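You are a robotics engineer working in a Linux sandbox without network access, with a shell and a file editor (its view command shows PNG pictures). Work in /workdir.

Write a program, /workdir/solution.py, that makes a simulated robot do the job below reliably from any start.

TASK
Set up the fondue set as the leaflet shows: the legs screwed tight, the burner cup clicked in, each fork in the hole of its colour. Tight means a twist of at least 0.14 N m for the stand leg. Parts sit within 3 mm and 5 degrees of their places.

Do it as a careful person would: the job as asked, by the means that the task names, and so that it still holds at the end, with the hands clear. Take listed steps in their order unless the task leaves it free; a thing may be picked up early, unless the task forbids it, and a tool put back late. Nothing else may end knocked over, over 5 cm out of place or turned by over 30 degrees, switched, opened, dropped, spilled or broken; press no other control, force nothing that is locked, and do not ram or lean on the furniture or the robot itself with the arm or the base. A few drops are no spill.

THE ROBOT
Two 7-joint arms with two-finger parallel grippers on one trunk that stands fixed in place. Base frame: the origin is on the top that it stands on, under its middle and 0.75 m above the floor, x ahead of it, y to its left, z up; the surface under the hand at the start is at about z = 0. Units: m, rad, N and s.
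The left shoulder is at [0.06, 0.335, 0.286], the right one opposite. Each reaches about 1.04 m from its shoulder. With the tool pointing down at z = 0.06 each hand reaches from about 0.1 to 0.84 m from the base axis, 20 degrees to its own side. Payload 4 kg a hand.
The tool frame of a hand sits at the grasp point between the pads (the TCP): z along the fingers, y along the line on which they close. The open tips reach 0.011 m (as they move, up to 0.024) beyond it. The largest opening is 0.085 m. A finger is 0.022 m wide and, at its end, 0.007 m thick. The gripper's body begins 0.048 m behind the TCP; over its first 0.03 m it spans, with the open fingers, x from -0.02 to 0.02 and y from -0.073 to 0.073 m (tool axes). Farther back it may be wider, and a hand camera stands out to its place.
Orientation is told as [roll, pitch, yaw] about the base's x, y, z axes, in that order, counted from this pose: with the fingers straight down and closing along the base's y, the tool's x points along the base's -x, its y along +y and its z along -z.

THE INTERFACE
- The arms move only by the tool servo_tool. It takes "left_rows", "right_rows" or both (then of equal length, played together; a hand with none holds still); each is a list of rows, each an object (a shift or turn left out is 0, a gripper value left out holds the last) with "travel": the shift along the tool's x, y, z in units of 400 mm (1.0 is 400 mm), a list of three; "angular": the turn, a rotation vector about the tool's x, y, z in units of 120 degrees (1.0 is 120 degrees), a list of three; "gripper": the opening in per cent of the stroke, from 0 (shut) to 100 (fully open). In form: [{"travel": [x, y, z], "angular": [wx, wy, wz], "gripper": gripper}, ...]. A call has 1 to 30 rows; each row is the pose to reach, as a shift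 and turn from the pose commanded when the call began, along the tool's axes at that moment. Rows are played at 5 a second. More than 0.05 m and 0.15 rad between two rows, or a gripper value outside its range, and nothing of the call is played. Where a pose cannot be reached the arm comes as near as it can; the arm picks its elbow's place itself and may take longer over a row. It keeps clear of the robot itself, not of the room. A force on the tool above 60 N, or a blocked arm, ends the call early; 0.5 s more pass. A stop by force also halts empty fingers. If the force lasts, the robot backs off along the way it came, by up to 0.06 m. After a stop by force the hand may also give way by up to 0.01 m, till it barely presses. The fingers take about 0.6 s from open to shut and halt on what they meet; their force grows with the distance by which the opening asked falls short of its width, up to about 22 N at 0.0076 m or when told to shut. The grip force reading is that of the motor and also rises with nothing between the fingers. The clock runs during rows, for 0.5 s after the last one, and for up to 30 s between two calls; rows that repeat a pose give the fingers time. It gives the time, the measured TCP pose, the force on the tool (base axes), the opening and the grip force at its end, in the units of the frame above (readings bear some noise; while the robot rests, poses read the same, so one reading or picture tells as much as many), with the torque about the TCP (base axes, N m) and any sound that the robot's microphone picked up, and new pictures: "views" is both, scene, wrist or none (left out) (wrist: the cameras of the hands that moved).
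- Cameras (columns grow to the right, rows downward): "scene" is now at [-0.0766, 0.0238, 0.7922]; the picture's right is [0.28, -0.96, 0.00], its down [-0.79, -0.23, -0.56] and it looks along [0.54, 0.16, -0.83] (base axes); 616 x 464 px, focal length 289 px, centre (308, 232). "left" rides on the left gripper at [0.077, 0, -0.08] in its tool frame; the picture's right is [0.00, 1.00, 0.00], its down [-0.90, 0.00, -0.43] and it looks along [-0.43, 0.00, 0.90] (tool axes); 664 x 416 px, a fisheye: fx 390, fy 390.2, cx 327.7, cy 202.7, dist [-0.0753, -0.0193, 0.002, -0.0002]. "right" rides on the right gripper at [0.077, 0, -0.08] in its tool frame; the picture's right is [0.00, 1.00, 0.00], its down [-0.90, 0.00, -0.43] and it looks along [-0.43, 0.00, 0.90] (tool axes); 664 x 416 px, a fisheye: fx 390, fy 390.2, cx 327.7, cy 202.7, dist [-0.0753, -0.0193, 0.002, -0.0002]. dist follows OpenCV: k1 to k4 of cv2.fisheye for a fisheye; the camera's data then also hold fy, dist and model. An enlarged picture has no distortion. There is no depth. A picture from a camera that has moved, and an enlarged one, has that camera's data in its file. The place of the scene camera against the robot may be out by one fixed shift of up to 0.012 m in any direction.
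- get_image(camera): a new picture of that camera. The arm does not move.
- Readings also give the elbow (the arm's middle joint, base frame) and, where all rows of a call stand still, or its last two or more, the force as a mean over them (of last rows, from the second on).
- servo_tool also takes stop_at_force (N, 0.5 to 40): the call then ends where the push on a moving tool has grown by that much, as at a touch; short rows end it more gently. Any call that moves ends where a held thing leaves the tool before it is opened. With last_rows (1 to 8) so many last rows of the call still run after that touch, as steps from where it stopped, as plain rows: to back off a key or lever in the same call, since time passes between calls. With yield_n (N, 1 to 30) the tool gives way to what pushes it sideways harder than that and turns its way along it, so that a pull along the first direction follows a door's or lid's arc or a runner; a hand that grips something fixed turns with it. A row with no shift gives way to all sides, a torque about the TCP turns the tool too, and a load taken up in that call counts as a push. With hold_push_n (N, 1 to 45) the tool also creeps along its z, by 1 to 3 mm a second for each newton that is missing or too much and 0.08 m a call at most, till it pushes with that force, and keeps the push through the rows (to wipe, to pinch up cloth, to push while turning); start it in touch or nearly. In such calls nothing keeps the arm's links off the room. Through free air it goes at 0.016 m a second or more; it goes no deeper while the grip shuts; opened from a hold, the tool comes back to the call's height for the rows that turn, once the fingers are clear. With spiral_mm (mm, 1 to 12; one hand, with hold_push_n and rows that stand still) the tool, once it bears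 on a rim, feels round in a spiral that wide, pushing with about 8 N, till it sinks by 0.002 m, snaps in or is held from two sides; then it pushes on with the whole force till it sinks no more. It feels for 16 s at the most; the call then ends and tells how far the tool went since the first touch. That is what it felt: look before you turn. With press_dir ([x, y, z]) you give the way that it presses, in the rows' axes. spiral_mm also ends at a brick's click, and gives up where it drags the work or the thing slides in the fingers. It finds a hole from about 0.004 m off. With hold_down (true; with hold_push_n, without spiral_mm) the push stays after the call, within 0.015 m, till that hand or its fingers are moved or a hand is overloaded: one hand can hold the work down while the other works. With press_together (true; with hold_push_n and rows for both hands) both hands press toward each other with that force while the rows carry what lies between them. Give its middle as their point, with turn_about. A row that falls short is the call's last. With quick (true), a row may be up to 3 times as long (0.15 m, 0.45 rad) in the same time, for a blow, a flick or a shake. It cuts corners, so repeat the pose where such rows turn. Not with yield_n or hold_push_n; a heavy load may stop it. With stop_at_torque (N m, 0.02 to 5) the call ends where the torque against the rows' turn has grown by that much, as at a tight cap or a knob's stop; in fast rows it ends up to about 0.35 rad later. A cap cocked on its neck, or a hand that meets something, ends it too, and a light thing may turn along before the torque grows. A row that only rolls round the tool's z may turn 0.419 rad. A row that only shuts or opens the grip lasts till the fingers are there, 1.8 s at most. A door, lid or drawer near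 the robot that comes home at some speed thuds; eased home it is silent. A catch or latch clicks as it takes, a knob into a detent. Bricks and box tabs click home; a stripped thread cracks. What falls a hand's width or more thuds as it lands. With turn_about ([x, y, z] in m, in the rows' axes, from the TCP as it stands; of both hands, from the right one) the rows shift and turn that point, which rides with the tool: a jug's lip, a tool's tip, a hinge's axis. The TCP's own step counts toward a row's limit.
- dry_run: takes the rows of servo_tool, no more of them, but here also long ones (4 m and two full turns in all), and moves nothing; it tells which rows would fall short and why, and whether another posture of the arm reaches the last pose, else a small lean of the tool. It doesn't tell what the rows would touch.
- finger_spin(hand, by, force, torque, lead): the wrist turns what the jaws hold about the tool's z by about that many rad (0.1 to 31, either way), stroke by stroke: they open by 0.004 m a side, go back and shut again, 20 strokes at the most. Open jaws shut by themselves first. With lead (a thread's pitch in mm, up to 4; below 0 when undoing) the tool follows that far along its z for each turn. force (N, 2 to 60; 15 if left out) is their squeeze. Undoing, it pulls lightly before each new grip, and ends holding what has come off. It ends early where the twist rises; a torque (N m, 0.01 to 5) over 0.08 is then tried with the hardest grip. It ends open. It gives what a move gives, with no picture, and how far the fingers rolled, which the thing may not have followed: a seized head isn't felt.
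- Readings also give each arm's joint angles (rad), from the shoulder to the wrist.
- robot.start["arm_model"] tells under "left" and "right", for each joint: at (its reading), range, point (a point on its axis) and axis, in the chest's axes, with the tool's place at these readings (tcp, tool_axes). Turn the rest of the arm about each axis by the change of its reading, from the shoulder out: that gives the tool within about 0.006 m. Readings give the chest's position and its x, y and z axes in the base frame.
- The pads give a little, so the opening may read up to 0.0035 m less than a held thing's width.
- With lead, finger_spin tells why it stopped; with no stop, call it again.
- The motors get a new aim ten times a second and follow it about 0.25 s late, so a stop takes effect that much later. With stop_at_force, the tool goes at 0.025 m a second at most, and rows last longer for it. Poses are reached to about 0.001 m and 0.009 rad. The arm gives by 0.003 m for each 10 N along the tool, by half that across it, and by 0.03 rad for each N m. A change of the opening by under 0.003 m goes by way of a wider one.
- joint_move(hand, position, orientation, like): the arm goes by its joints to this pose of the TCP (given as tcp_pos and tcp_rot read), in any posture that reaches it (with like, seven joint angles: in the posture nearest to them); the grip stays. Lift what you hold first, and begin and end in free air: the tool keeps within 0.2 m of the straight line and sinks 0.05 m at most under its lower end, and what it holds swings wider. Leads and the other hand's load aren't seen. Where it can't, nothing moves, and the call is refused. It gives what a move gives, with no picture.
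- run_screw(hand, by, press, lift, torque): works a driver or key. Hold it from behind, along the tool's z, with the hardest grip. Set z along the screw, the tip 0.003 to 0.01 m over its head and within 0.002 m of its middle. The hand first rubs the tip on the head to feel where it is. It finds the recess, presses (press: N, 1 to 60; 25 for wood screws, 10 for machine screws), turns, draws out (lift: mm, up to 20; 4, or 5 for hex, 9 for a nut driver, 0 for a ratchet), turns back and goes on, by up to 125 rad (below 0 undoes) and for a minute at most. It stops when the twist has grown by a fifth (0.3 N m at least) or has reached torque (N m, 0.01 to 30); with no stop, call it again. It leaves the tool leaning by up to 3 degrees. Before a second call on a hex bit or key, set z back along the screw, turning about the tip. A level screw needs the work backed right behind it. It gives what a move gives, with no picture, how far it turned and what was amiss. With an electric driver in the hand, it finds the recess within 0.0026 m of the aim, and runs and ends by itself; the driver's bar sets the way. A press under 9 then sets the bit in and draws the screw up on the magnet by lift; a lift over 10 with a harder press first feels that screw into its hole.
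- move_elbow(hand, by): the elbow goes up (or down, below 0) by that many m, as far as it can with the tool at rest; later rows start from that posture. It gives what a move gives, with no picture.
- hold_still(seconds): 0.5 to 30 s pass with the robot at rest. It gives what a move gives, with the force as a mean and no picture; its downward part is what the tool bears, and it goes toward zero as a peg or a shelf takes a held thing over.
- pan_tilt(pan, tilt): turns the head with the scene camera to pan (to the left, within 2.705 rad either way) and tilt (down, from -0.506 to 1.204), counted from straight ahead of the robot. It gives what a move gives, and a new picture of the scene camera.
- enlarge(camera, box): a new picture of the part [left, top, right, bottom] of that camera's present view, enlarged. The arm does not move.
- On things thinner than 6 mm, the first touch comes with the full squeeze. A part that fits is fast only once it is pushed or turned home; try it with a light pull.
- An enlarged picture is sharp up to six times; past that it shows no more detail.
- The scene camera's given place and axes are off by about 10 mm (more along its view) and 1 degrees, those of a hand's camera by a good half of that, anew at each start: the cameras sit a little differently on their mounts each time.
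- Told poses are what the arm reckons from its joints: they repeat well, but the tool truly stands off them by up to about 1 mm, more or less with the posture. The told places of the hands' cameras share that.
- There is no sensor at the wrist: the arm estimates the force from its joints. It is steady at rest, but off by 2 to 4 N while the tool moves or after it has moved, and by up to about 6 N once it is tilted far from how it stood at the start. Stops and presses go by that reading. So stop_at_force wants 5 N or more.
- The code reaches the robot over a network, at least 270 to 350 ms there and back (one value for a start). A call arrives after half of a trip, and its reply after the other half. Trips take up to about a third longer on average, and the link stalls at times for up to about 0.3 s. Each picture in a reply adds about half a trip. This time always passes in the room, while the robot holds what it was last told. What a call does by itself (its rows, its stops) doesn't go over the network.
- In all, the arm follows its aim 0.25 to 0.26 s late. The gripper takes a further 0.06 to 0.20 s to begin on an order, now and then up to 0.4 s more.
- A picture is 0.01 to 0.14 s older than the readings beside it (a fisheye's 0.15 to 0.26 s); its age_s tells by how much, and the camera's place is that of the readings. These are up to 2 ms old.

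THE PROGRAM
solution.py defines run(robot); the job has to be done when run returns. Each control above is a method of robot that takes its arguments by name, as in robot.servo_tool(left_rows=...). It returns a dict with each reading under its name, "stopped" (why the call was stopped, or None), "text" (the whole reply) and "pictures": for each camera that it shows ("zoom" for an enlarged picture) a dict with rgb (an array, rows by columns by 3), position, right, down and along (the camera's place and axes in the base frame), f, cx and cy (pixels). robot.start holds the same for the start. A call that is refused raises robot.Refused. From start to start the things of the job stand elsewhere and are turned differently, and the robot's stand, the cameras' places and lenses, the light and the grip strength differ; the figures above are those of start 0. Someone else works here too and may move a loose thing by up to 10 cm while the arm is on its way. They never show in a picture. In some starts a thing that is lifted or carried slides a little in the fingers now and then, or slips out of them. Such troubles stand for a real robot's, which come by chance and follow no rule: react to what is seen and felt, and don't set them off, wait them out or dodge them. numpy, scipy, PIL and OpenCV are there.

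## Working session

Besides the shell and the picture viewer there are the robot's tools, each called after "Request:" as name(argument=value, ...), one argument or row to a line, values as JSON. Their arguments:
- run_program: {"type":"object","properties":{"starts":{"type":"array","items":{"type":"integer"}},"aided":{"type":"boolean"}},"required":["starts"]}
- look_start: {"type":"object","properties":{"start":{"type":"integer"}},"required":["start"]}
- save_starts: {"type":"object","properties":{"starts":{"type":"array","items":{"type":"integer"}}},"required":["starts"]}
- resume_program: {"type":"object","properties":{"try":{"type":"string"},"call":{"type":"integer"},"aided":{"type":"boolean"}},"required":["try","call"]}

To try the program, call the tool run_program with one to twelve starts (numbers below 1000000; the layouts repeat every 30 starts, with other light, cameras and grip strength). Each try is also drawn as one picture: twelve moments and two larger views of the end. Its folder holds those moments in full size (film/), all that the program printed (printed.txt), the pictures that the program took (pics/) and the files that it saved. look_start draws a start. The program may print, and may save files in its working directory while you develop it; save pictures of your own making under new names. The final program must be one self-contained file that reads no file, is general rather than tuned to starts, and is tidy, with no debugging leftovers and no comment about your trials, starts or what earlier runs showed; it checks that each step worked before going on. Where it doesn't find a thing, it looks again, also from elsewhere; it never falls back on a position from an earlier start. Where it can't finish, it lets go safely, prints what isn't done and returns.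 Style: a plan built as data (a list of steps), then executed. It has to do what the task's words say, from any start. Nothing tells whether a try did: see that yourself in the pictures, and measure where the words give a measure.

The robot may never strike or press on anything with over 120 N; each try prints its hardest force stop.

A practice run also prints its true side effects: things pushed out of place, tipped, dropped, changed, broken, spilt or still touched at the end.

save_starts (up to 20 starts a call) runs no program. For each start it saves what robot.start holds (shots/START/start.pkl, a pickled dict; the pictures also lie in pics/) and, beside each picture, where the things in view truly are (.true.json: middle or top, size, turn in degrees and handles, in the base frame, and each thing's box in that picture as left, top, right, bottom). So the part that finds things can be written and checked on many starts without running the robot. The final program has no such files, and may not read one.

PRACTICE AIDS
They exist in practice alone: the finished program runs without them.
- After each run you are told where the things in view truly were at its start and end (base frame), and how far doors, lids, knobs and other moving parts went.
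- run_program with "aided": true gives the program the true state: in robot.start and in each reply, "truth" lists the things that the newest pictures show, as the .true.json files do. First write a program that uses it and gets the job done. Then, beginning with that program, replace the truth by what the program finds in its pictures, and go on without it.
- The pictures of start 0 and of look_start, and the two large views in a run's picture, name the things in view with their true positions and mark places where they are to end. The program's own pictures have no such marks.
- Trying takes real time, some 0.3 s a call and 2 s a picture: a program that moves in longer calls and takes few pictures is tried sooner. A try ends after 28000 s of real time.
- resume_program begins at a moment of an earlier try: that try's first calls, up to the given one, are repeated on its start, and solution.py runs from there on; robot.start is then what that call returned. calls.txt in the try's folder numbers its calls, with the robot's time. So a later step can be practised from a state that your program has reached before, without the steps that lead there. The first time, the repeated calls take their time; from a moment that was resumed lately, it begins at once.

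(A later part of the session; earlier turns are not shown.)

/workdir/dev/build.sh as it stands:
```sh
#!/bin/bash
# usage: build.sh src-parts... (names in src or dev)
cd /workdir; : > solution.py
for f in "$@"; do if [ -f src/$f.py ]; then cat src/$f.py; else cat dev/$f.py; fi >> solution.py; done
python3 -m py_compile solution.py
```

View /tmp/v.png

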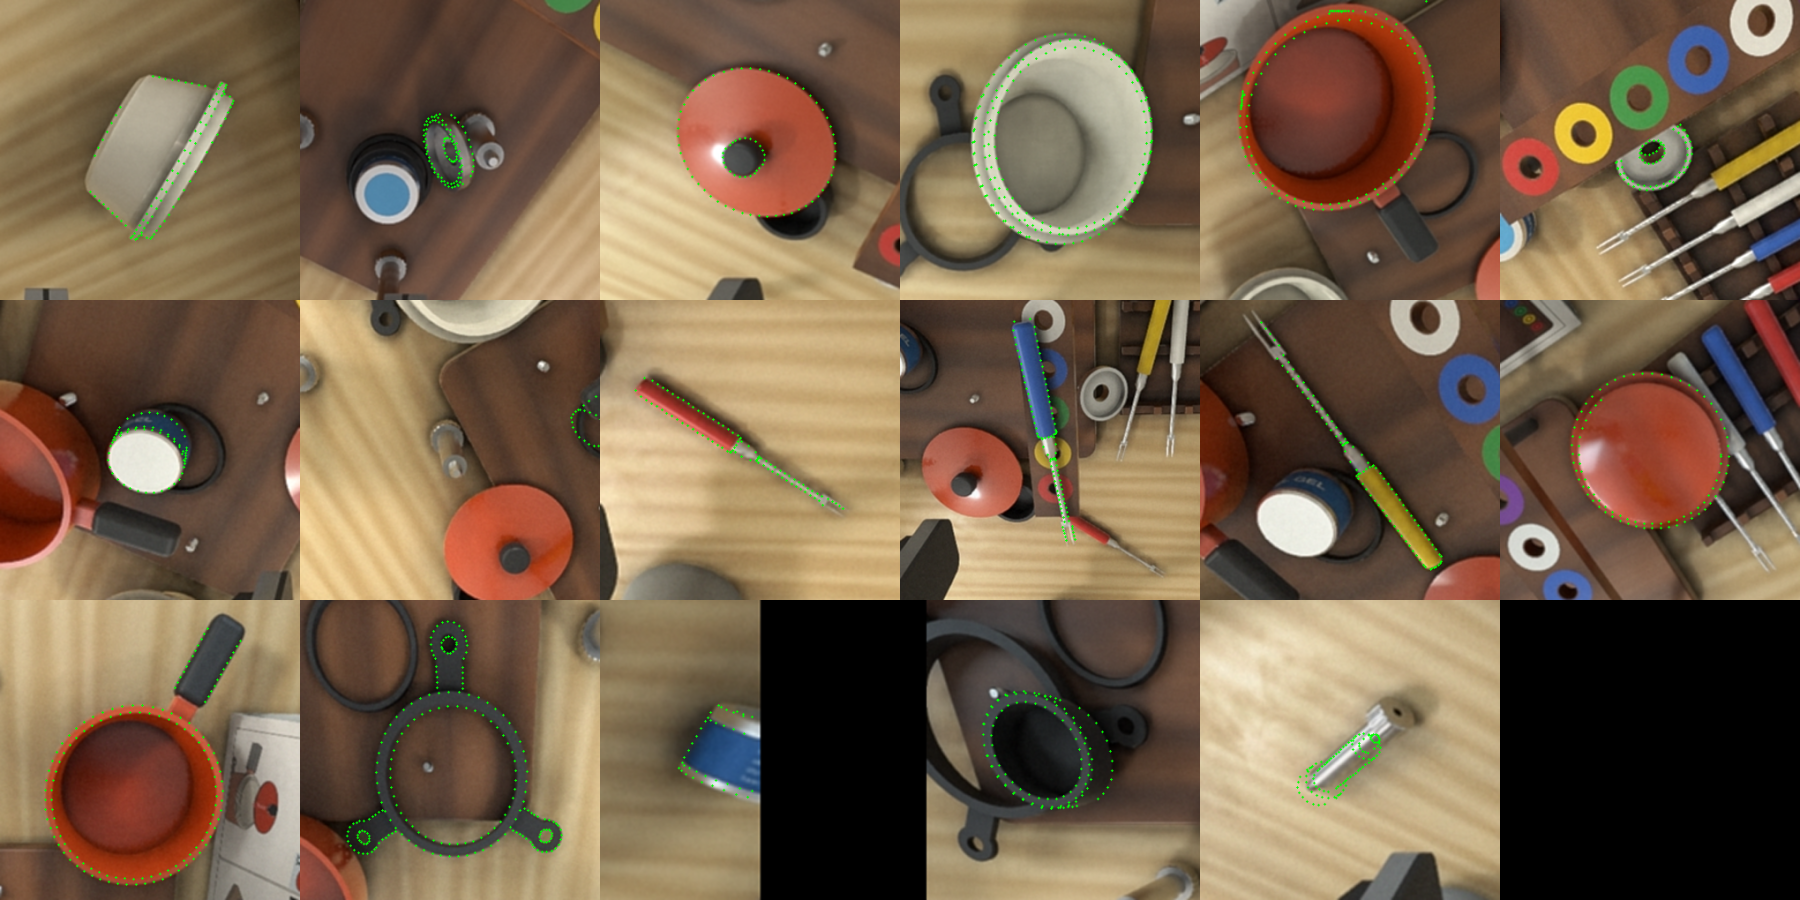

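```bash
cd /workdir; wc -l src/*; cat dev/mk.sh
```

```text
   109 src/a2_outline.py
   285 src/a_base.py
   259 src/b_parts.py
   279 src/c_vision.py
   194 src/d_hand.py
   165 src/e_plan.py
   304 src/f_bench.py
   541 src/g_job.py
    34 src/h_run.py
  2170 total
#!/bin/bash
/workdir/dev/build.sh a_base a2_outline b_parts c_vision d_hand e_plan f_bench g_job "$@" h_run
```

```bash
cd /workdir; cat src/a_base.py src/b_parts.py
```

```text
"""Sets up the fondue set as its leaflet shows.

Parts are found and measured by fitting their outlines to camera pictures. Grasps and arm
postures are chosen against a simple model of the room. PLAN, at the end, lists the steps.
Lengths are in metres and angles in radians; poses are 4 x 4 matrices in the base frame.
"""
import math
from contextlib import suppress
from dataclasses import dataclass
from typing import Callable

import cv2
import numpy as np
from scipy.ndimage import uniform_filter
from scipy.optimize import linear_sum_assignment
from scipy.spatial.transform import Rotation

# ------------------------------------------------------------------------------ geometry

X, Y, Z = np.eye(3)
DOWN = np.diag([-1.0, 1.0, -1.0, 1.0])  # the tool's pose at roll = pitch = yaw = 0
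THIRD = 2 * math.pi / 3


class Setback(Exception):
    """Something did not work; the step may be tried again."""


class Awkward(Setback):
    """A part cannot be taken so that it can be brought where it is wanted."""


class Hopeless(Exception):
    """The job cannot be finished."""


def shift(x=0.0, y=0.0, z=0.0):
    pose = np.eye(4)
    pose[:3, 3] = x, y, z
    return pose


def spin(axis, angle):
    """Rotation matrices about a unit axis, for one angle or an array of angles."""
    cross = np.array([[0, -axis[2], axis[1]], [axis[2], 0, -axis[0]], [-axis[1], axis[0], 0]])
    angle = np.asarray(angle, float)[..., None, None]
    return np.eye(3) + np.sin(angle) * cross + (1 - np.cos(angle)) * (cross @ cross)


def frame(position, axes):
    pose = shift(*position)
    pose[:3, :3] = axes
    return pose


def turn(axis, angle):
    return frame((0, 0, 0), spin(axis, angle))


def twist(values):
    """The pose for a shift (first three values) and a rotation vector (last three)."""
    return frame(values[:3], cv2.Rodrigues(np.array(values[3:], float))[0])


def untwist(pose):
    return np.r_[pose[:3, 3], Rotation.from_matrix(pose[:3, :3]).as_rotvec()]


def inverse(pose):
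    return frame(-pose[:3, :3].T @ pose[:3, 3], pose[:3, :3].T)


def apply(pose, points):
    return np.asarray(points) @ pose[:3, :3].T + pose[:3, 3]


def raised(pose, height):
    return shift(z=height) @ pose


def apart(a, b):
    """Distance and angle between two poses."""
    step = untwist(inverse(a) @ b)
    return np.linalg.norm(step[:3]), np.linalg.norm(step[3:])


def unit(vector):
    return vector / (np.linalg.norm(vector, axis=-1, keepdims=True) + 1e-12)


def lean(pose):
    """Angle between the pose's z axis and the vertical."""
    return math.acos(np.clip(pose[2, 2], -1, 1))


def heading(vector):
    return math.atan2(vector[1], vector[0])


def around(count):
    return np.arange(count) * 2 * math.pi / count


# ------------------------------------------------------------------------------ solids

@dataclass
class Solid:
    """A box, or (with a ring radius) a tube that may flare along its z axis, grown by a skin."""
    pose: np.ndarray
    half: tuple
    ring: float = -1.0
    flare: float = 0.0
    skin: float = 0.0

    def at(self, pose):
        return Solid(pose @ self.pose, self.half, self.ring, self.flare, self.skin)

    def balls(self):
        """Points (with radius 0) that cover the outside of the solid."""
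        points = []
        for z in np.linspace(-self.half[2], self.half[2], 2 + int(self.half[2] / 0.01)):
            if self.ring < 0:
                points += [(x * self.half[0], y * self.half[1], z) for x in (-1, 0, 1) for y in (-1, 1)]
            else:
                outer = self.ring + self.half[0] + self.flare * z
                points += [(outer * math.cos(a), outer * math.sin(a), z) for a in around(4 + int(outer * 250))]
        return np.c_[apply(self.pose, points), np.zeros(len(points))]


def box(xs, ys, zs):
    middle = [(a + b) / 2 for a, b in (xs, ys, zs)]
    return Solid(shift(*middle), tuple(abs(b - a) / 2 for a, b in (xs, ys, zs)))


def tube(inner, outer, low, high, flare=0.0):
    wall, ring = ((outer - inner) / 2, (outer + inner) / 2) if inner else (outer, 0.0)
    return Solid(shift(z=(low + high) / 2), (wall, 1.0, (high - low) / 2), ring, flare)


def capsule(a, b, radius):
    a, b = np.asarray(a, float), np.asarray(b, float)
    along = unit(b - a)
    side = unit(np.cross(along, X if abs(along[0]) < 0.9 else Y))
    axes = np.array([side, np.cross(along, side), along]).T
    return Solid(frame((a + b) / 2, axes), (0, 0, np.linalg.norm(b - a) / 2), skin=radius)


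class Obstacles:
    """Signed distances to a list of solids."""

    def __init__(self, solids):
        self.poses = np.array([inverse(s.pose) for s in solids])
        self.half = np.array([s.half for s in solids], float)
        self.ring, self.flare, self.skin = np.array([(s.ring, s.flare, s.skin) for s in solids]).T

    def each(self, points, which=slice(None)):
        poses, ring = self.poses[which], self.ring[which]
        local = poses[:, :3, :3] @ points.T + poses[:, :3, 3:]
        tubes = ring >= 0
        x, y, z = local[tubes].transpose(1, 0, 2)
        local[tubes, 0] = np.hypot(x, y) - ring[tubes, None] - self.flare[which][tubes, None] * z
        local = np.abs(local) - self.half[which][:, :, None]
        outside = np.sqrt((np.maximum(local, 0) ** 2).sum(1))
        return outside + np.minimum(local.max(1), 0) - self.skin[which][:, None]

    def gaps(self, balls, far=0.05):
        """The gap between each ball (x, y, z, radius) and the nearest solid, up to far."""
        points, middle = balls[:, :3], balls[:, :3].mean(0)
        spread = (np.linalg.norm(points - middle, axis=1) + balls[:, 3]).max()
        near = np.flatnonzero(self.each(middle[None])[:, 0] < spread + far)
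        if not len(near):
            return np.full(len(balls), far)
        return np.minimum(self.each(points, near).min(0) - balls[:, 3], far)


def carried(pose, balls):
    return np.c_[apply(pose, balls[:, :3]), balls[:, 3]]


# ------------------------------------------------------------------------------ arm and gripper

STROKE = 0.085
PAD_LENGTH, PAD_SEAM, PAD_THICKNESS = 0.0378, 0.0015, 0.0066
PAD_NOSE = 0.0092, 0.0014     # where the pad's rounded end shows against the background
SWIVELS = np.array([0, -0.3, 0.3, -0.6, 0.6, -0.95, 0.95])


def fingertip(opening):
    """How far the fingertips reach beyond the TCP."""
    return 0.0245 - 0.0575 + math.sqrt(0.0575 ** 2 - (opening / 2 - 0.006) ** 2)


def gripper_balls(opening):
    """The gripper and wrist in tool axes; all but the fingers are grown by a margin."""
    half, tip = opening / 2, fingertip(opening)
    side = [(x, y, tip, 0) for x in (-0.007, 0, 0.007) for y in (half, half + 0.0066)]
    side += [(x, y, tip - d, 0) for x in (-0.011, 0, 0.011) for y in (half, half + 0.0066)
             for d in (0.004, 0.011, 0.019, 0.028, PAD_LENGTH)]
    side += [(x, half + 0.013, tip - d, 0) for x in (-0.0075, 0, 0.0075) for d in (0.008, 0.02, 0.033)]
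    for k in np.linspace(0, 1, 4):
        inner = (1 - k) * np.array([half + 0.007, tip - 0.05]) + k * np.array([0.013, -0.066])
        outer = (1 - k) * np.array([half + 0.026, tip - 0.051]) + k * np.array([0.06 + half / 6, -0.075])
        for x in (-0.014, 0, 0.014):
            side += [(x, *inner, 0.008), (x * 0.7, *(inner + outer) / 2, 0.008), (x * 0.7, *outer, 0.009)]
    side = np.array(side)
    body = [(0, 0, -0.07, 0.025), (0, 0, -0.1, 0.044), (-0.042, 0, -0.11, 0.03),
            (0.083, 0, -0.093, 0.025), (0.055, 0, -0.115, 0.015)]
    body += [(0.056, y, -0.152, 0.026) for y in (-0.028, 0, 0.028)]
    body += [(0, 0, z, 0.055) for z in (-0.14, -0.18, -0.22, -0.26, -0.31)]
    return np.vstack([side, side * [1, -1, 1, 1], body])


def link_balls(shoulder, elbow, wrist):
    """Upper arm and forearm, grown by a margin, for arrays of elbow and wrist places."""
    points = [shoulder + k * (elbow - shoulder) for k in (0.4, 0.6, 0.8, 1.0)]
    points += [elbow + k * (wrist - elbow) for k in (0.25, 0.5, 0.75, 1.0)]
    points = np.stack(points, -2)
    return np.concatenate([points, np.full(points.shape[:-1] + (1,), 0.07)], -1)


class Arm:
    """Kinematics of one arm, taken from the robot's own model."""

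    def __init__(self, model, chest):
        self.limits = np.array(model["range"])
        self.points = np.array(model["point"]) + chest
        self.axes = unit(np.array(model["axis"]))
        self.tool = frame(np.array(model["tcp"]) + chest, np.array(model["tool_axes"]).T)
        points, axes, tool = self.forward(-np.array([model["at"]]))
        self.points, self.axes, self.tool = points[0], axes[0], tool[0]
        self.signs = np.sign(self.axes.sum(1))
        self.shoulder = np.r_[self.points[0, :2], self.points[1, 2]]
        self.upper, self.fore, self.hand = np.diff(np.r_[self.points[1::2, 2], self.tool[2, 3]])

    def forward(self, postures):
        """Joint places, joint axes and tool poses for an array of postures."""
        rotation, offset = np.tile(np.eye(3), (len(postures), 1, 1)), np.zeros((len(postures), 3))
        points, axes = [], []
        for point, axis, angle in zip(self.points, self.axes, postures.T):
            points.append(rotation @ point + offset)
            axes.append(rotation @ axis)
            rotation = rotation @ spin(axis, angle)
            offset = points[-1] - rotation @ point
        tool = np.tile(np.eye(4), (len(postures), 1, 1))
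        tool[:, :3, :3] = rotation @ self.tool[:3, :3]
        tool[:, :3, 3] = rotation @ self.tool[:3, 3] + offset
        return np.stack(points, 1), np.stack(axes, 1), tool

    def postures(self, pose):
        """Approximate postures [branch, swivel, joint] and their links; None if out of reach."""
        wrist = pose[:3, 3] - self.hand * pose[:3, 2]
        span = np.linalg.norm(wrist - self.shoulder)
        if not 0.258 < span < self.upper + self.fore - 0.02:
            return None
        along = (wrist - self.shoulder) / span
        up = unit(Z - along[2] * along)
        foot = (span ** 2 + self.upper ** 2 - self.fore ** 2) / (2 * span)
        out = np.outer(np.cos(SWIVELS), up) + np.outer(np.sin(SWIVELS), np.cross(along, up))
        elbow = self.shoulder + foot * along + math.sqrt(self.upper ** 2 - foot ** 2) * out
        upper, fore = unit(elbow - self.shoulder), unit(wrist - elbow)
        q1, q2 = np.arctan2(upper[:, 1], upper[:, 0]), np.arccos(upper[:, 2])
        axes = spin(Z, q1) @ spin(Y, q2)
        local = np.einsum("nij,ni->nj", axes, fore)
        q3, q4 = np.arctan2(local[:, 1], local[:, 0]), np.arccos(local[:, 2])
        rest = (axes @ spin(Z, q3) @ spin(Y, q4)).transpose(0, 2, 1) @ pose[:3, :3] @ self.tool[:3, :3].T
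        q5, q6 = np.arctan2(rest[:, 1, 2], rest[:, 0, 2]), np.arccos(np.clip(rest[:, 2, 2], -1, 1))
        q7 = np.arctan2(rest[:, 2, 1], -rest[:, 2, 0])
        pi = math.pi
        branches = [[q1 + a * pi, q2 * (1 - 2 * a), q3 + a * pi, q4, q5 + b * pi, q6 * (1 - 2 * b), q7 + b * pi]
                    for a in (0, 1) for b in (0, 1)]
        postures = np.array(branches).transpose(0, 2, 1) * self.signs
        return (postures + pi) % (2 * pi) - pi, link_balls(self.shoulder, elbow, wrist)

    def settle(self, posture, pose):
        """The exact posture for the pose next to an approximate one."""
        for _ in range(6):
            points, axes, tool = (a[0] for a in self.forward(posture[None]))
            miss = np.r_[pose[:3, 3] - tool[:3, 3], 0.3 * untwist(pose @ inverse(tool))[3:]]
            rates = np.c_[np.cross(axes, tool[:3, 3] - points), 0.3 * axes].T
            posture = posture + rates.T @ np.linalg.solve(rates @ rates.T + 1e-5 * np.eye(6), miss)
        return posture

    def slack(self, postures):
        """How far each joint is from the end of its range."""
        return np.minimum(postures - self.limits[:, 0], self.limits[:, 1] - postures)


# ------------------------------------------------------------------------------ the parts

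@dataclass
class Hold:
    """How an upright part is held: across it, or by its wall at a radius from its axis."""
    width: float
    low: float              # height on the part that the fingertips reach down to
    slack: float            # how much wider than the part the fingers open
    radius: float = 0.0
    slope: float = 0.0      # of the wall
    bearings: tuple = tuple(around(24))


@dataclass
class Paint:
    """Points in or beside a part that show, or do not show, one of some colours."""
    colours: str
    points: np.ndarray
    wanted: bool = True


def dots(radius, *heights, count=8):
    """Points on circles round the axis; sizes in mm."""
    return np.array([(radius * math.cos(a), radius * math.sin(a), z) for z in heights for a in around(count)]) / 1000


@dataclass
class Rest:
    """A way in which a part rests, and its colours then. The first of them lie over the origin."""
    pose: np.ndarray
    paint: tuple


def upright(*paint):
    return Rest(np.eye(4), paint)


def lying(middle, height, slope, *paint):
    """A part on its side, with a point of its axis at some height over the origin."""
    return Rest(shift(z=height) @ turn(X, math.pi / 2 + slope) @ shift(z=-middle), paint)


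@dataclass
class Marks:
    """Colours that settle what an outline hardly tells, and the moves of the part that they choose among."""
    moves: list
    paint: tuple
    weight: float           # by how much less well the outline may fit where they put the part


@dataclass(eq=False)
class Kind:
    """The shape of a part, in a frame with z along its axis and the origin at its lower end."""
    name: str
    solids: list
    outline: Outline
    rests: list = None                   # the usual one first
    hold: Hold = None
    depth: float = 0.0                   # how far it goes into or over what takes it
    play: float = 0.003                  # from how far over its place it may be let go
    period: float = 0.0                  # the turn after which it looks the same; 0 if it is round
    waist: float = None                  # where along its axis it is held when it lies
    marks: Marks = None
    core: Paint = None                   # points that show its colour from every side
    underside: Outline = NO_OUTLINE      # edges that show only once it has fallen over

    def rest_like(self, pose):
        return min(self.rests, key=lambda rest: np.abs(rest.pose - pose)[2, 2:] @ [1, 10])

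    def balls(self):
        return np.vstack([solid.balls() for solid in self.solids])

    def points(self, pose):
        """Points all over a part of this kind at some pose."""
        return apply(pose, self.balls()[:, :3])

    def turns(self, pose):
        """Poses, turned about the axis, that are as good as a given one."""
        return [pose @ turn(Z, angle) for angle in np.arange(0, 6.28, self.period or math.pi / 12)]

    def turned_like(self, pose, other):
        """Of the poses that are as good as a given one, the nearest to another."""
        way = inverse(pose) @ other
        angle = math.atan2(way[1, 0] - way[0, 1], way[0, 0] + way[1, 1])
        return pose @ turn(Z, round(angle / self.period) * self.period if self.period else angle)

    def bulk(self):
        return np.ptp(self.balls()[:, :3], axis=0).prod()


BOARD_TOP = 0.018
HOLDER_TOP = 0.128
STUDS = [apply(turn(Z, a - THIRD), [0.075, 0, 0]) for a in around(3)]     # first the one with least room round it
HOLES = [np.array([(k - 2.5) * 0.031, -0.155, 0]) for k in range(6)]
FORK_COLOURS = ("red", "yellow", "green", "blue", "white", "purple")
METAL = "grey dark"

BOARD = Kind(
    "board",
    [box((-0.1075, 0.1075), (-0.1845, 0.099), (0, 0.0165)), tube(0.029, 0.0335, BOARD_TOP, 0.0218),
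     box((-0.105, 0.105), (-0.173, -0.137), (0.114, HOLDER_TOP))]
    + [tube(0, 0.005, BOARD_TOP, 0.114).at(shift(x, -0.155)) for x in (-0.097, 0.097)]
    + [tube(0, 0.003, BOARD_TOP, 0.028).at(shift(*stud)) for stud in STUDS],
    rectangle((-0.1077, 0.1077), (-0.1846, 0.0988), 0.0165, 0.016, 20)
    + turned((40, 18), (34, 18), (33.5, 22), (29.8, 22), (28.5, 19.5), (28.5, 18), (20, 18), ridges=CONTOUR)
    + repeated(turned((9, 18), (3, 18), (3, 27.5), (1.9, 30), (0, 30), ridges=CONTOUR), [shift(*s) for s in STUDS])
    + repeated(turned((20, 128.4), (13.6, 128.4), (5.9, 128.4), (5.9, 125)), [shift(*hole) for hole in HOLES]))
LEG = Kind(
    "leg", [tube(0, 0.0126, 0, 0.014), tube(0, 0.008, 0, 0.08), tube(0, 0.004, 0, 0.089), tube(0, 0.0025, 0, 0.093)],
    turned((0, 0), (13, 0), (12.3, 14), (8, 14), (8, 80), (4, 80), (4, 87.8), (2.4, 93), (0, 93)),
    [upright(Paint(METAL, dots(5.5, 80)), Paint(METAL, dots(10, 14, count=12)), Paint(METAL, dots(19, 7, 80), False)),
     lying(0.045, 0.0102, 0.0625, Paint(METAL, dots(3, 39, 45, 51, count=2)),
           Paint(METAL, np.vstack([dots(3, 22, 30, 62, 74, count=2), dots(6, 7, count=2)])),
           Paint(METAL, np.vstack([dots(17, 28, 50, 72, count=2), dots(0, -9, 102, count=1)]), False))],
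    Hold(0.016, 0.037, 0.022), depth=0.008, waist=0.05, core=Paint(METAL, dots(3, *range(6, 80, 12), count=2)))
FOOT = Hold(0.0255, 0.002, 0.014, bearings=tuple(around(48)))     # the leg by its foot, which has eight flats
CUP = Kind(
    "burner cup", [tube(0.023, 0.0277, 0, 0.024), tube(0, 0.027, 0, 0.004)],
    turned((0, 0), (27.6, 0), (28, 23), (27, 24), (23.1, 24), (23.1, 20)),
    [upright(Paint("dark", dots(20, 6, 18)), Paint("dark", dots(40, 12), False))],
    Hold(0.056, 0.007, 0.016), depth=0.004, waist=0.012, core=Paint("dark", dots(23, 4, 20)))
TIN = Kind(
    "fuel tin", [tube(0, 0.0224, 0, 0.037)],
    turned((0, 1), (22.4, 1), (22.4, 4.5), (22.4, 30.5), (22.4, 36))
    + turned((22.4, 37), (21.3, 38), (15.9, 38), (0, 38)),
    [upright(Paint("blue", dots(10, 38)), Paint("grey", dots(19, 38)))],
    Hold(0.045, 0.024, 0.016), depth=0.021, waist=0.019, core=Paint("blue grey", dots(18, 7, 31)))
DAMPER = Kind(
    "damper", [tube(0.023, 0.026, 0, 0.007), tube(0.009, 0.025, 0.007, 0.01), tube(0.009, 0.012, 0.007, 0.018)],
    turned((0, 0), (26.1, 0), (26.1, 7), (25, 10), (13, 10)) + turned((11, 18), (8.9, 18), (8.9, 15)),
    [upright(Paint(METAL, dots(20, 7, count=12)), Paint(METAL, dots(35, 5), False),
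             Paint("dark", dots(20, 10), False))],
    Hold(0.052, 0.0018, 0.016), depth=0.006, waist=0.004, core=Paint(METAL, dots(21, 7, count=16)),
    underside=turned((9, 10), (9, 7), (12, 7)) + turned((23.2, 7), (23.2, 0), (26.1, 0)))
RING = Kind(
    "pot ring",
    [tube(0.043, 0.049, 0, 0.016)]
    + [box((0.047, 0.068), (-0.008, 0.008), (0, 0.005)).at(turn(Z, a)) for a in around(3)]
    + [tube(0.0047, 0.0108, 0, 0.005).at(shift(*stud)) for stud in STUDS],
    turned((43, 3), (43, 0), (49, 0), (49, 15.8), (43, 15.8), (43, 13), ridges=CONTOUR)
    + repeated(turned((4.7, 3), (4.7, 0), (10.9, 0), (10.9, 5.2), (4.7, 5.2), (4.7, 3), ridges=CONTOUR).at(shift(0.075))
               + bar((0.051, 0.065), (-0.008, 0.008), (0.0005, 0.005)), [turn(Z, a) for a in around(3)]),
    [upright(Paint("dark", dots(46, 8, count=18)), Paint("dark", dots(26, 8), False),
             Paint("dark", np.vstack([dots(radius, 3, count=3) for radius in (60, 67, 83)])))],
    Hold(0.006, 0.002, 0.018, 0.046, bearings=tuple(a + b for a in around(3) for b in (-0.8, -0.52, -0.25))),
    depth=0.015, period=THIRD, waist=0.008, core=Paint("dark", dots(46, 8, count=18)))
HANDLE = tuple(Paint(METAL, np.array([(x, y, 0.05) for x in (0.078, 0.089, 0.1, 0.111) for y in across]), wanted)
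               for across, wanted in (((-0.008, 0, 0.008), True), ((-0.014, 0.014), False)))
POT = Kind(
    "pot",
    [tube(0.052, 0.056, 0.012, 0.061, flare=0.08), tube(0, 0.052, 0.009, 0.013), tube(0, 0.042, 0, 0.012),
     box((0.058, 0.122), (-0.0095, 0.0095), (0.0422, 0.0565))],
    turned((42, 9), (54.2, 13), (58, 61), (53.9, 61), (53.5, 56))
    + bar((0.072, 0.115), (-0.0095, 0.0095), (0.0422, 0.0565)),
    [upright(Paint("red", dots(49, 20, 55)), Paint("red", dots(80, 36), False), HANDLE[0])],
    Hold(0.004, 0.04, 0.02, 0.0553, 0.08), depth=0.008, period=2 * math.pi, waist=0.048,
    marks=Marks([turn(Z, angle - math.pi) for angle in around(600)], HANDLE, 1.0), core=Paint("red", dots(51, 16, 56)),
    underside=turned((0, 0), (39.3, 0), (42.5, 3), (42.5, 9), ridges=CONTOUR))
CROCK = Kind(
    "crock",
    [tube(0.0494, 0.0532, 0.045, 0.058), tube(0.05, 0.059, 0.0464, 0.0497), tube(0.0443, 0.0483, 0, 0.046, flare=0.22),
     tube(0, 0.041, 0, 0.005)],
    turned((52, 46.4), (59, 46.4), (59, 49.7), (53.2, 49.7), (53.2, 58), (49.4, 58), (49.4, 55)),
    [upright(Paint("grey", np.vstack([dots(30, 20), dots(51, 48)])), Paint("grey", dots(74, 40), False))],
    Hold(0.0094, 0.044, 0.016, 0.0541), depth=0.046, waist=0.052,
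    core=Paint("grey", np.vstack([dots(38, 6), dots(51, 50)])),
    underside=turned((0, 0), (39.2, 0), (43.6, 3.8), (53, 41), ridges=CONTOUR))
LID = Kind(
    "lid",
    [tube(0, 0.0535, 0.006, 0.009), tube(0, 0.048, 0, 0.009), tube(0, 0.006, 0, 0.025), tube(0, 0.0115, 0.025, 0.036)],
    turned((48, 6), (53.9, 6), (53.9, 9), (12, 11), ridges=CONTOUR)
    + turned((6, 25.3), (11.8, 25.3), (11.8, 34.6), (9.9, 37), (0, 37), ridges=CONTOUR),
    [upright(Paint("red", dots(46, 8, count=12)), Paint("red", dots(65, 8), False), Paint("dark", dots(6, 31)))],
    Hold(0.024, 0.018, 0.02), depth=0.006, waist=0.028, core=Paint("red", dots(47, 7, count=16)),
    underside=turned((0, 0), (46.5, 0), (48.5, 2), (48.5, 6), ridges=CONTOUR))


def fork(colour):
    shade = colour.replace("white", "grey")
    paint = [Paint(shade, dots(2, 136, 142, count=2)), Paint(shade, dots(3, 108, 122, 156, 170, count=2))]
    paint += [Paint(METAL, dots(0, 12, 40, 60, 86, 95, count=1)), Paint("grey", dots(7, 30, 70, count=2), False)]
    ends = (Paint(shade, dots(3, 103, 106, 109, 168, 171, 174, count=2)),
            Paint(shade, dots(3, 180, 183, 186, count=2), False))
    beside = dots(13, 70, 95, 120, 135, count=2)
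    return Kind(
        f"{colour} fork",
        [tube(0, 0.0037, 0, 0.022), tube(0, 0.0017, 0, 0.09), tube(0, 0.0042, 0.09, 0.101),
         tube(0, 0.006, 0.101, 0.175)],
        turned((1.8, 24), (1.8, 82), (4.2, 89.5), (4.2, 101), (6.5, 101), (6.5, 173.6), (5, 176.4), (0, 177),
               ridges=CONTOUR)
        + repeated(straight((0.0034, 0, 0.006), (0.0036, 0, 0.023), X, X + Y, 5), [np.eye(4), turn(Z, math.pi)]),
        [lying(0.139, 0.022, 0, *paint, Paint("wood", beside, False)),
         lying(0.139, 0.0065, 0, *paint, Paint("wood", beside))],
        Hold(0.013, 0.125, 0.006), depth=0.101, play=0.08, waist=0.13,
        marks=Marks([shift(z=z) for z in np.arange(-0.016, 0.0161, 0.001)], ends, 0.05),
        core=Paint(shade, dots(2, *range(106, 173, 11), count=2)))


FORKS = [fork(colour) for colour in FORK_COLOURS]
CRADLE = [box((-0.02, 0.02), (-0.022, -0.018), (0.043, 0.18))]     # a fork's share of its rack, in the fork's frame
CRADLE += [box((-0.02, 0.02), (-0.022, -0.006), (z, z + 0.008)) for z in (0.05, 0.107, 0.147)]
CRADLE += [box((x, x + 0.008), (-0.022, 0.004), (z, z + 0.008)) for x in (-0.02, 0.012) for z in (0.05, 0.147)]
PROPPED = shift(0.004, 0, 0.007) @ turn(Z, -math.pi / 2) @ turn(X, math.pi / 3)     # how the leaflet's face leans
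LEAFLET = Kind(
    "leaflet", [box((-0.21, 0.21), (0, 0.297), (-0.2, 0)).at(PROPPED)],
    rectangle((-0.21, 0.21), (0, 0.297), 0, 0, 30).at(PROPPED))


@dataclass(eq=False)
class Part:
    name: str
    kind: Kind
    pose: np.ndarray = None     # None while it has not been found
    sure: float = 0.0           # how well it was made out, from 0 to 1
    lost_at: np.ndarray = None  # where to look first for a part that went missing
    fitted: bool = False
    fallen: bool = False        # whether it may rest any way and on anything

    def solids(self):
        if self.pose is None:
            return []
        racked = self.kind in FORKS and self.pose[2, 1] > 0.95 and self.pose[2, 3] > 0.015
        return [solid.at(self.pose) for solid in self.kind.solids + (CRADLE if racked else [])]

    def lose(self):
        self.lost_at, self.pose, self.sure, self.fitted = self.middle() * [1, 1, 0], None, 0.0, False

    def middle(self):
        return apply(self.pose, [0, 0, self.kind.waist or self.kind.hold.low])


STAND = [tube(0, 0.052, 0, 0.05), box((-0.09, 0.045), (-0.035, 0.035), (0, 0.13))]
STAND += [capsule((0.06, y, 0), (0.06, y, 0.29), 0.052) for y in (-0.33, 0.33)]
TABLE = box((-2, 2), (-2, 2), (-1, 0))
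MAST = capsule((-0.02, 0, 0.1), (-0.09, 0, 0.85), 0.045)


def room(board):
    """The walls and the counter round the table, in whose middle the board is laid out."""
    solids = [box((-2, 2), (-1.6, -0.595), (-1, 2)), box((0.33, 1.3), (-2, 2), (-1, 2)),
              box((-0.3, 0.4), (0.595, 1.3), (-1, 0.19))]
    return [solid.at(shift(*apply(board, [0, -0.0425, 0]))) for solid in solids]


def grasps(part, hold, tilt):
    """Tool poses that hold the part, with the tool tilted about the line its fingers close on."""
    pose = part.pose
    tool = DOWN @ shift(z=0.008 - fingertip(hold.width))
    if lean(pose) > 1:
        along = unit(pose[:3, 2] * [1, 1, 0])
        spot = frame(apply(pose, [0, 0, part.kind.waist]), np.array([along, np.cross(Z, along), Z]).T)
        spot[2, 3] = max(spot[2, 3], 0.0015 + 0.008 * math.cos(tilt) + 0.009 * abs(math.sin(tilt)))
        return [spot @ turn(X, roll) @ turn(Y, tilt) @ turn(Z, side) @ tool
                for roll in (0, 0.15, -0.15, 0.27, -0.27, 0.37, -0.37) for side in (0, math.pi)]
    height = hold.low + 0.008 * math.cos(tilt) + 0.009 * abs(math.sin(tilt))
    spot = shift(0, hold.radius, height) @ turn(X, -hold.slope) @ turn(Y, tilt) @ tool
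    return [pose @ turn(Z, bearing) @ spot for bearing in hold.bearings]
```

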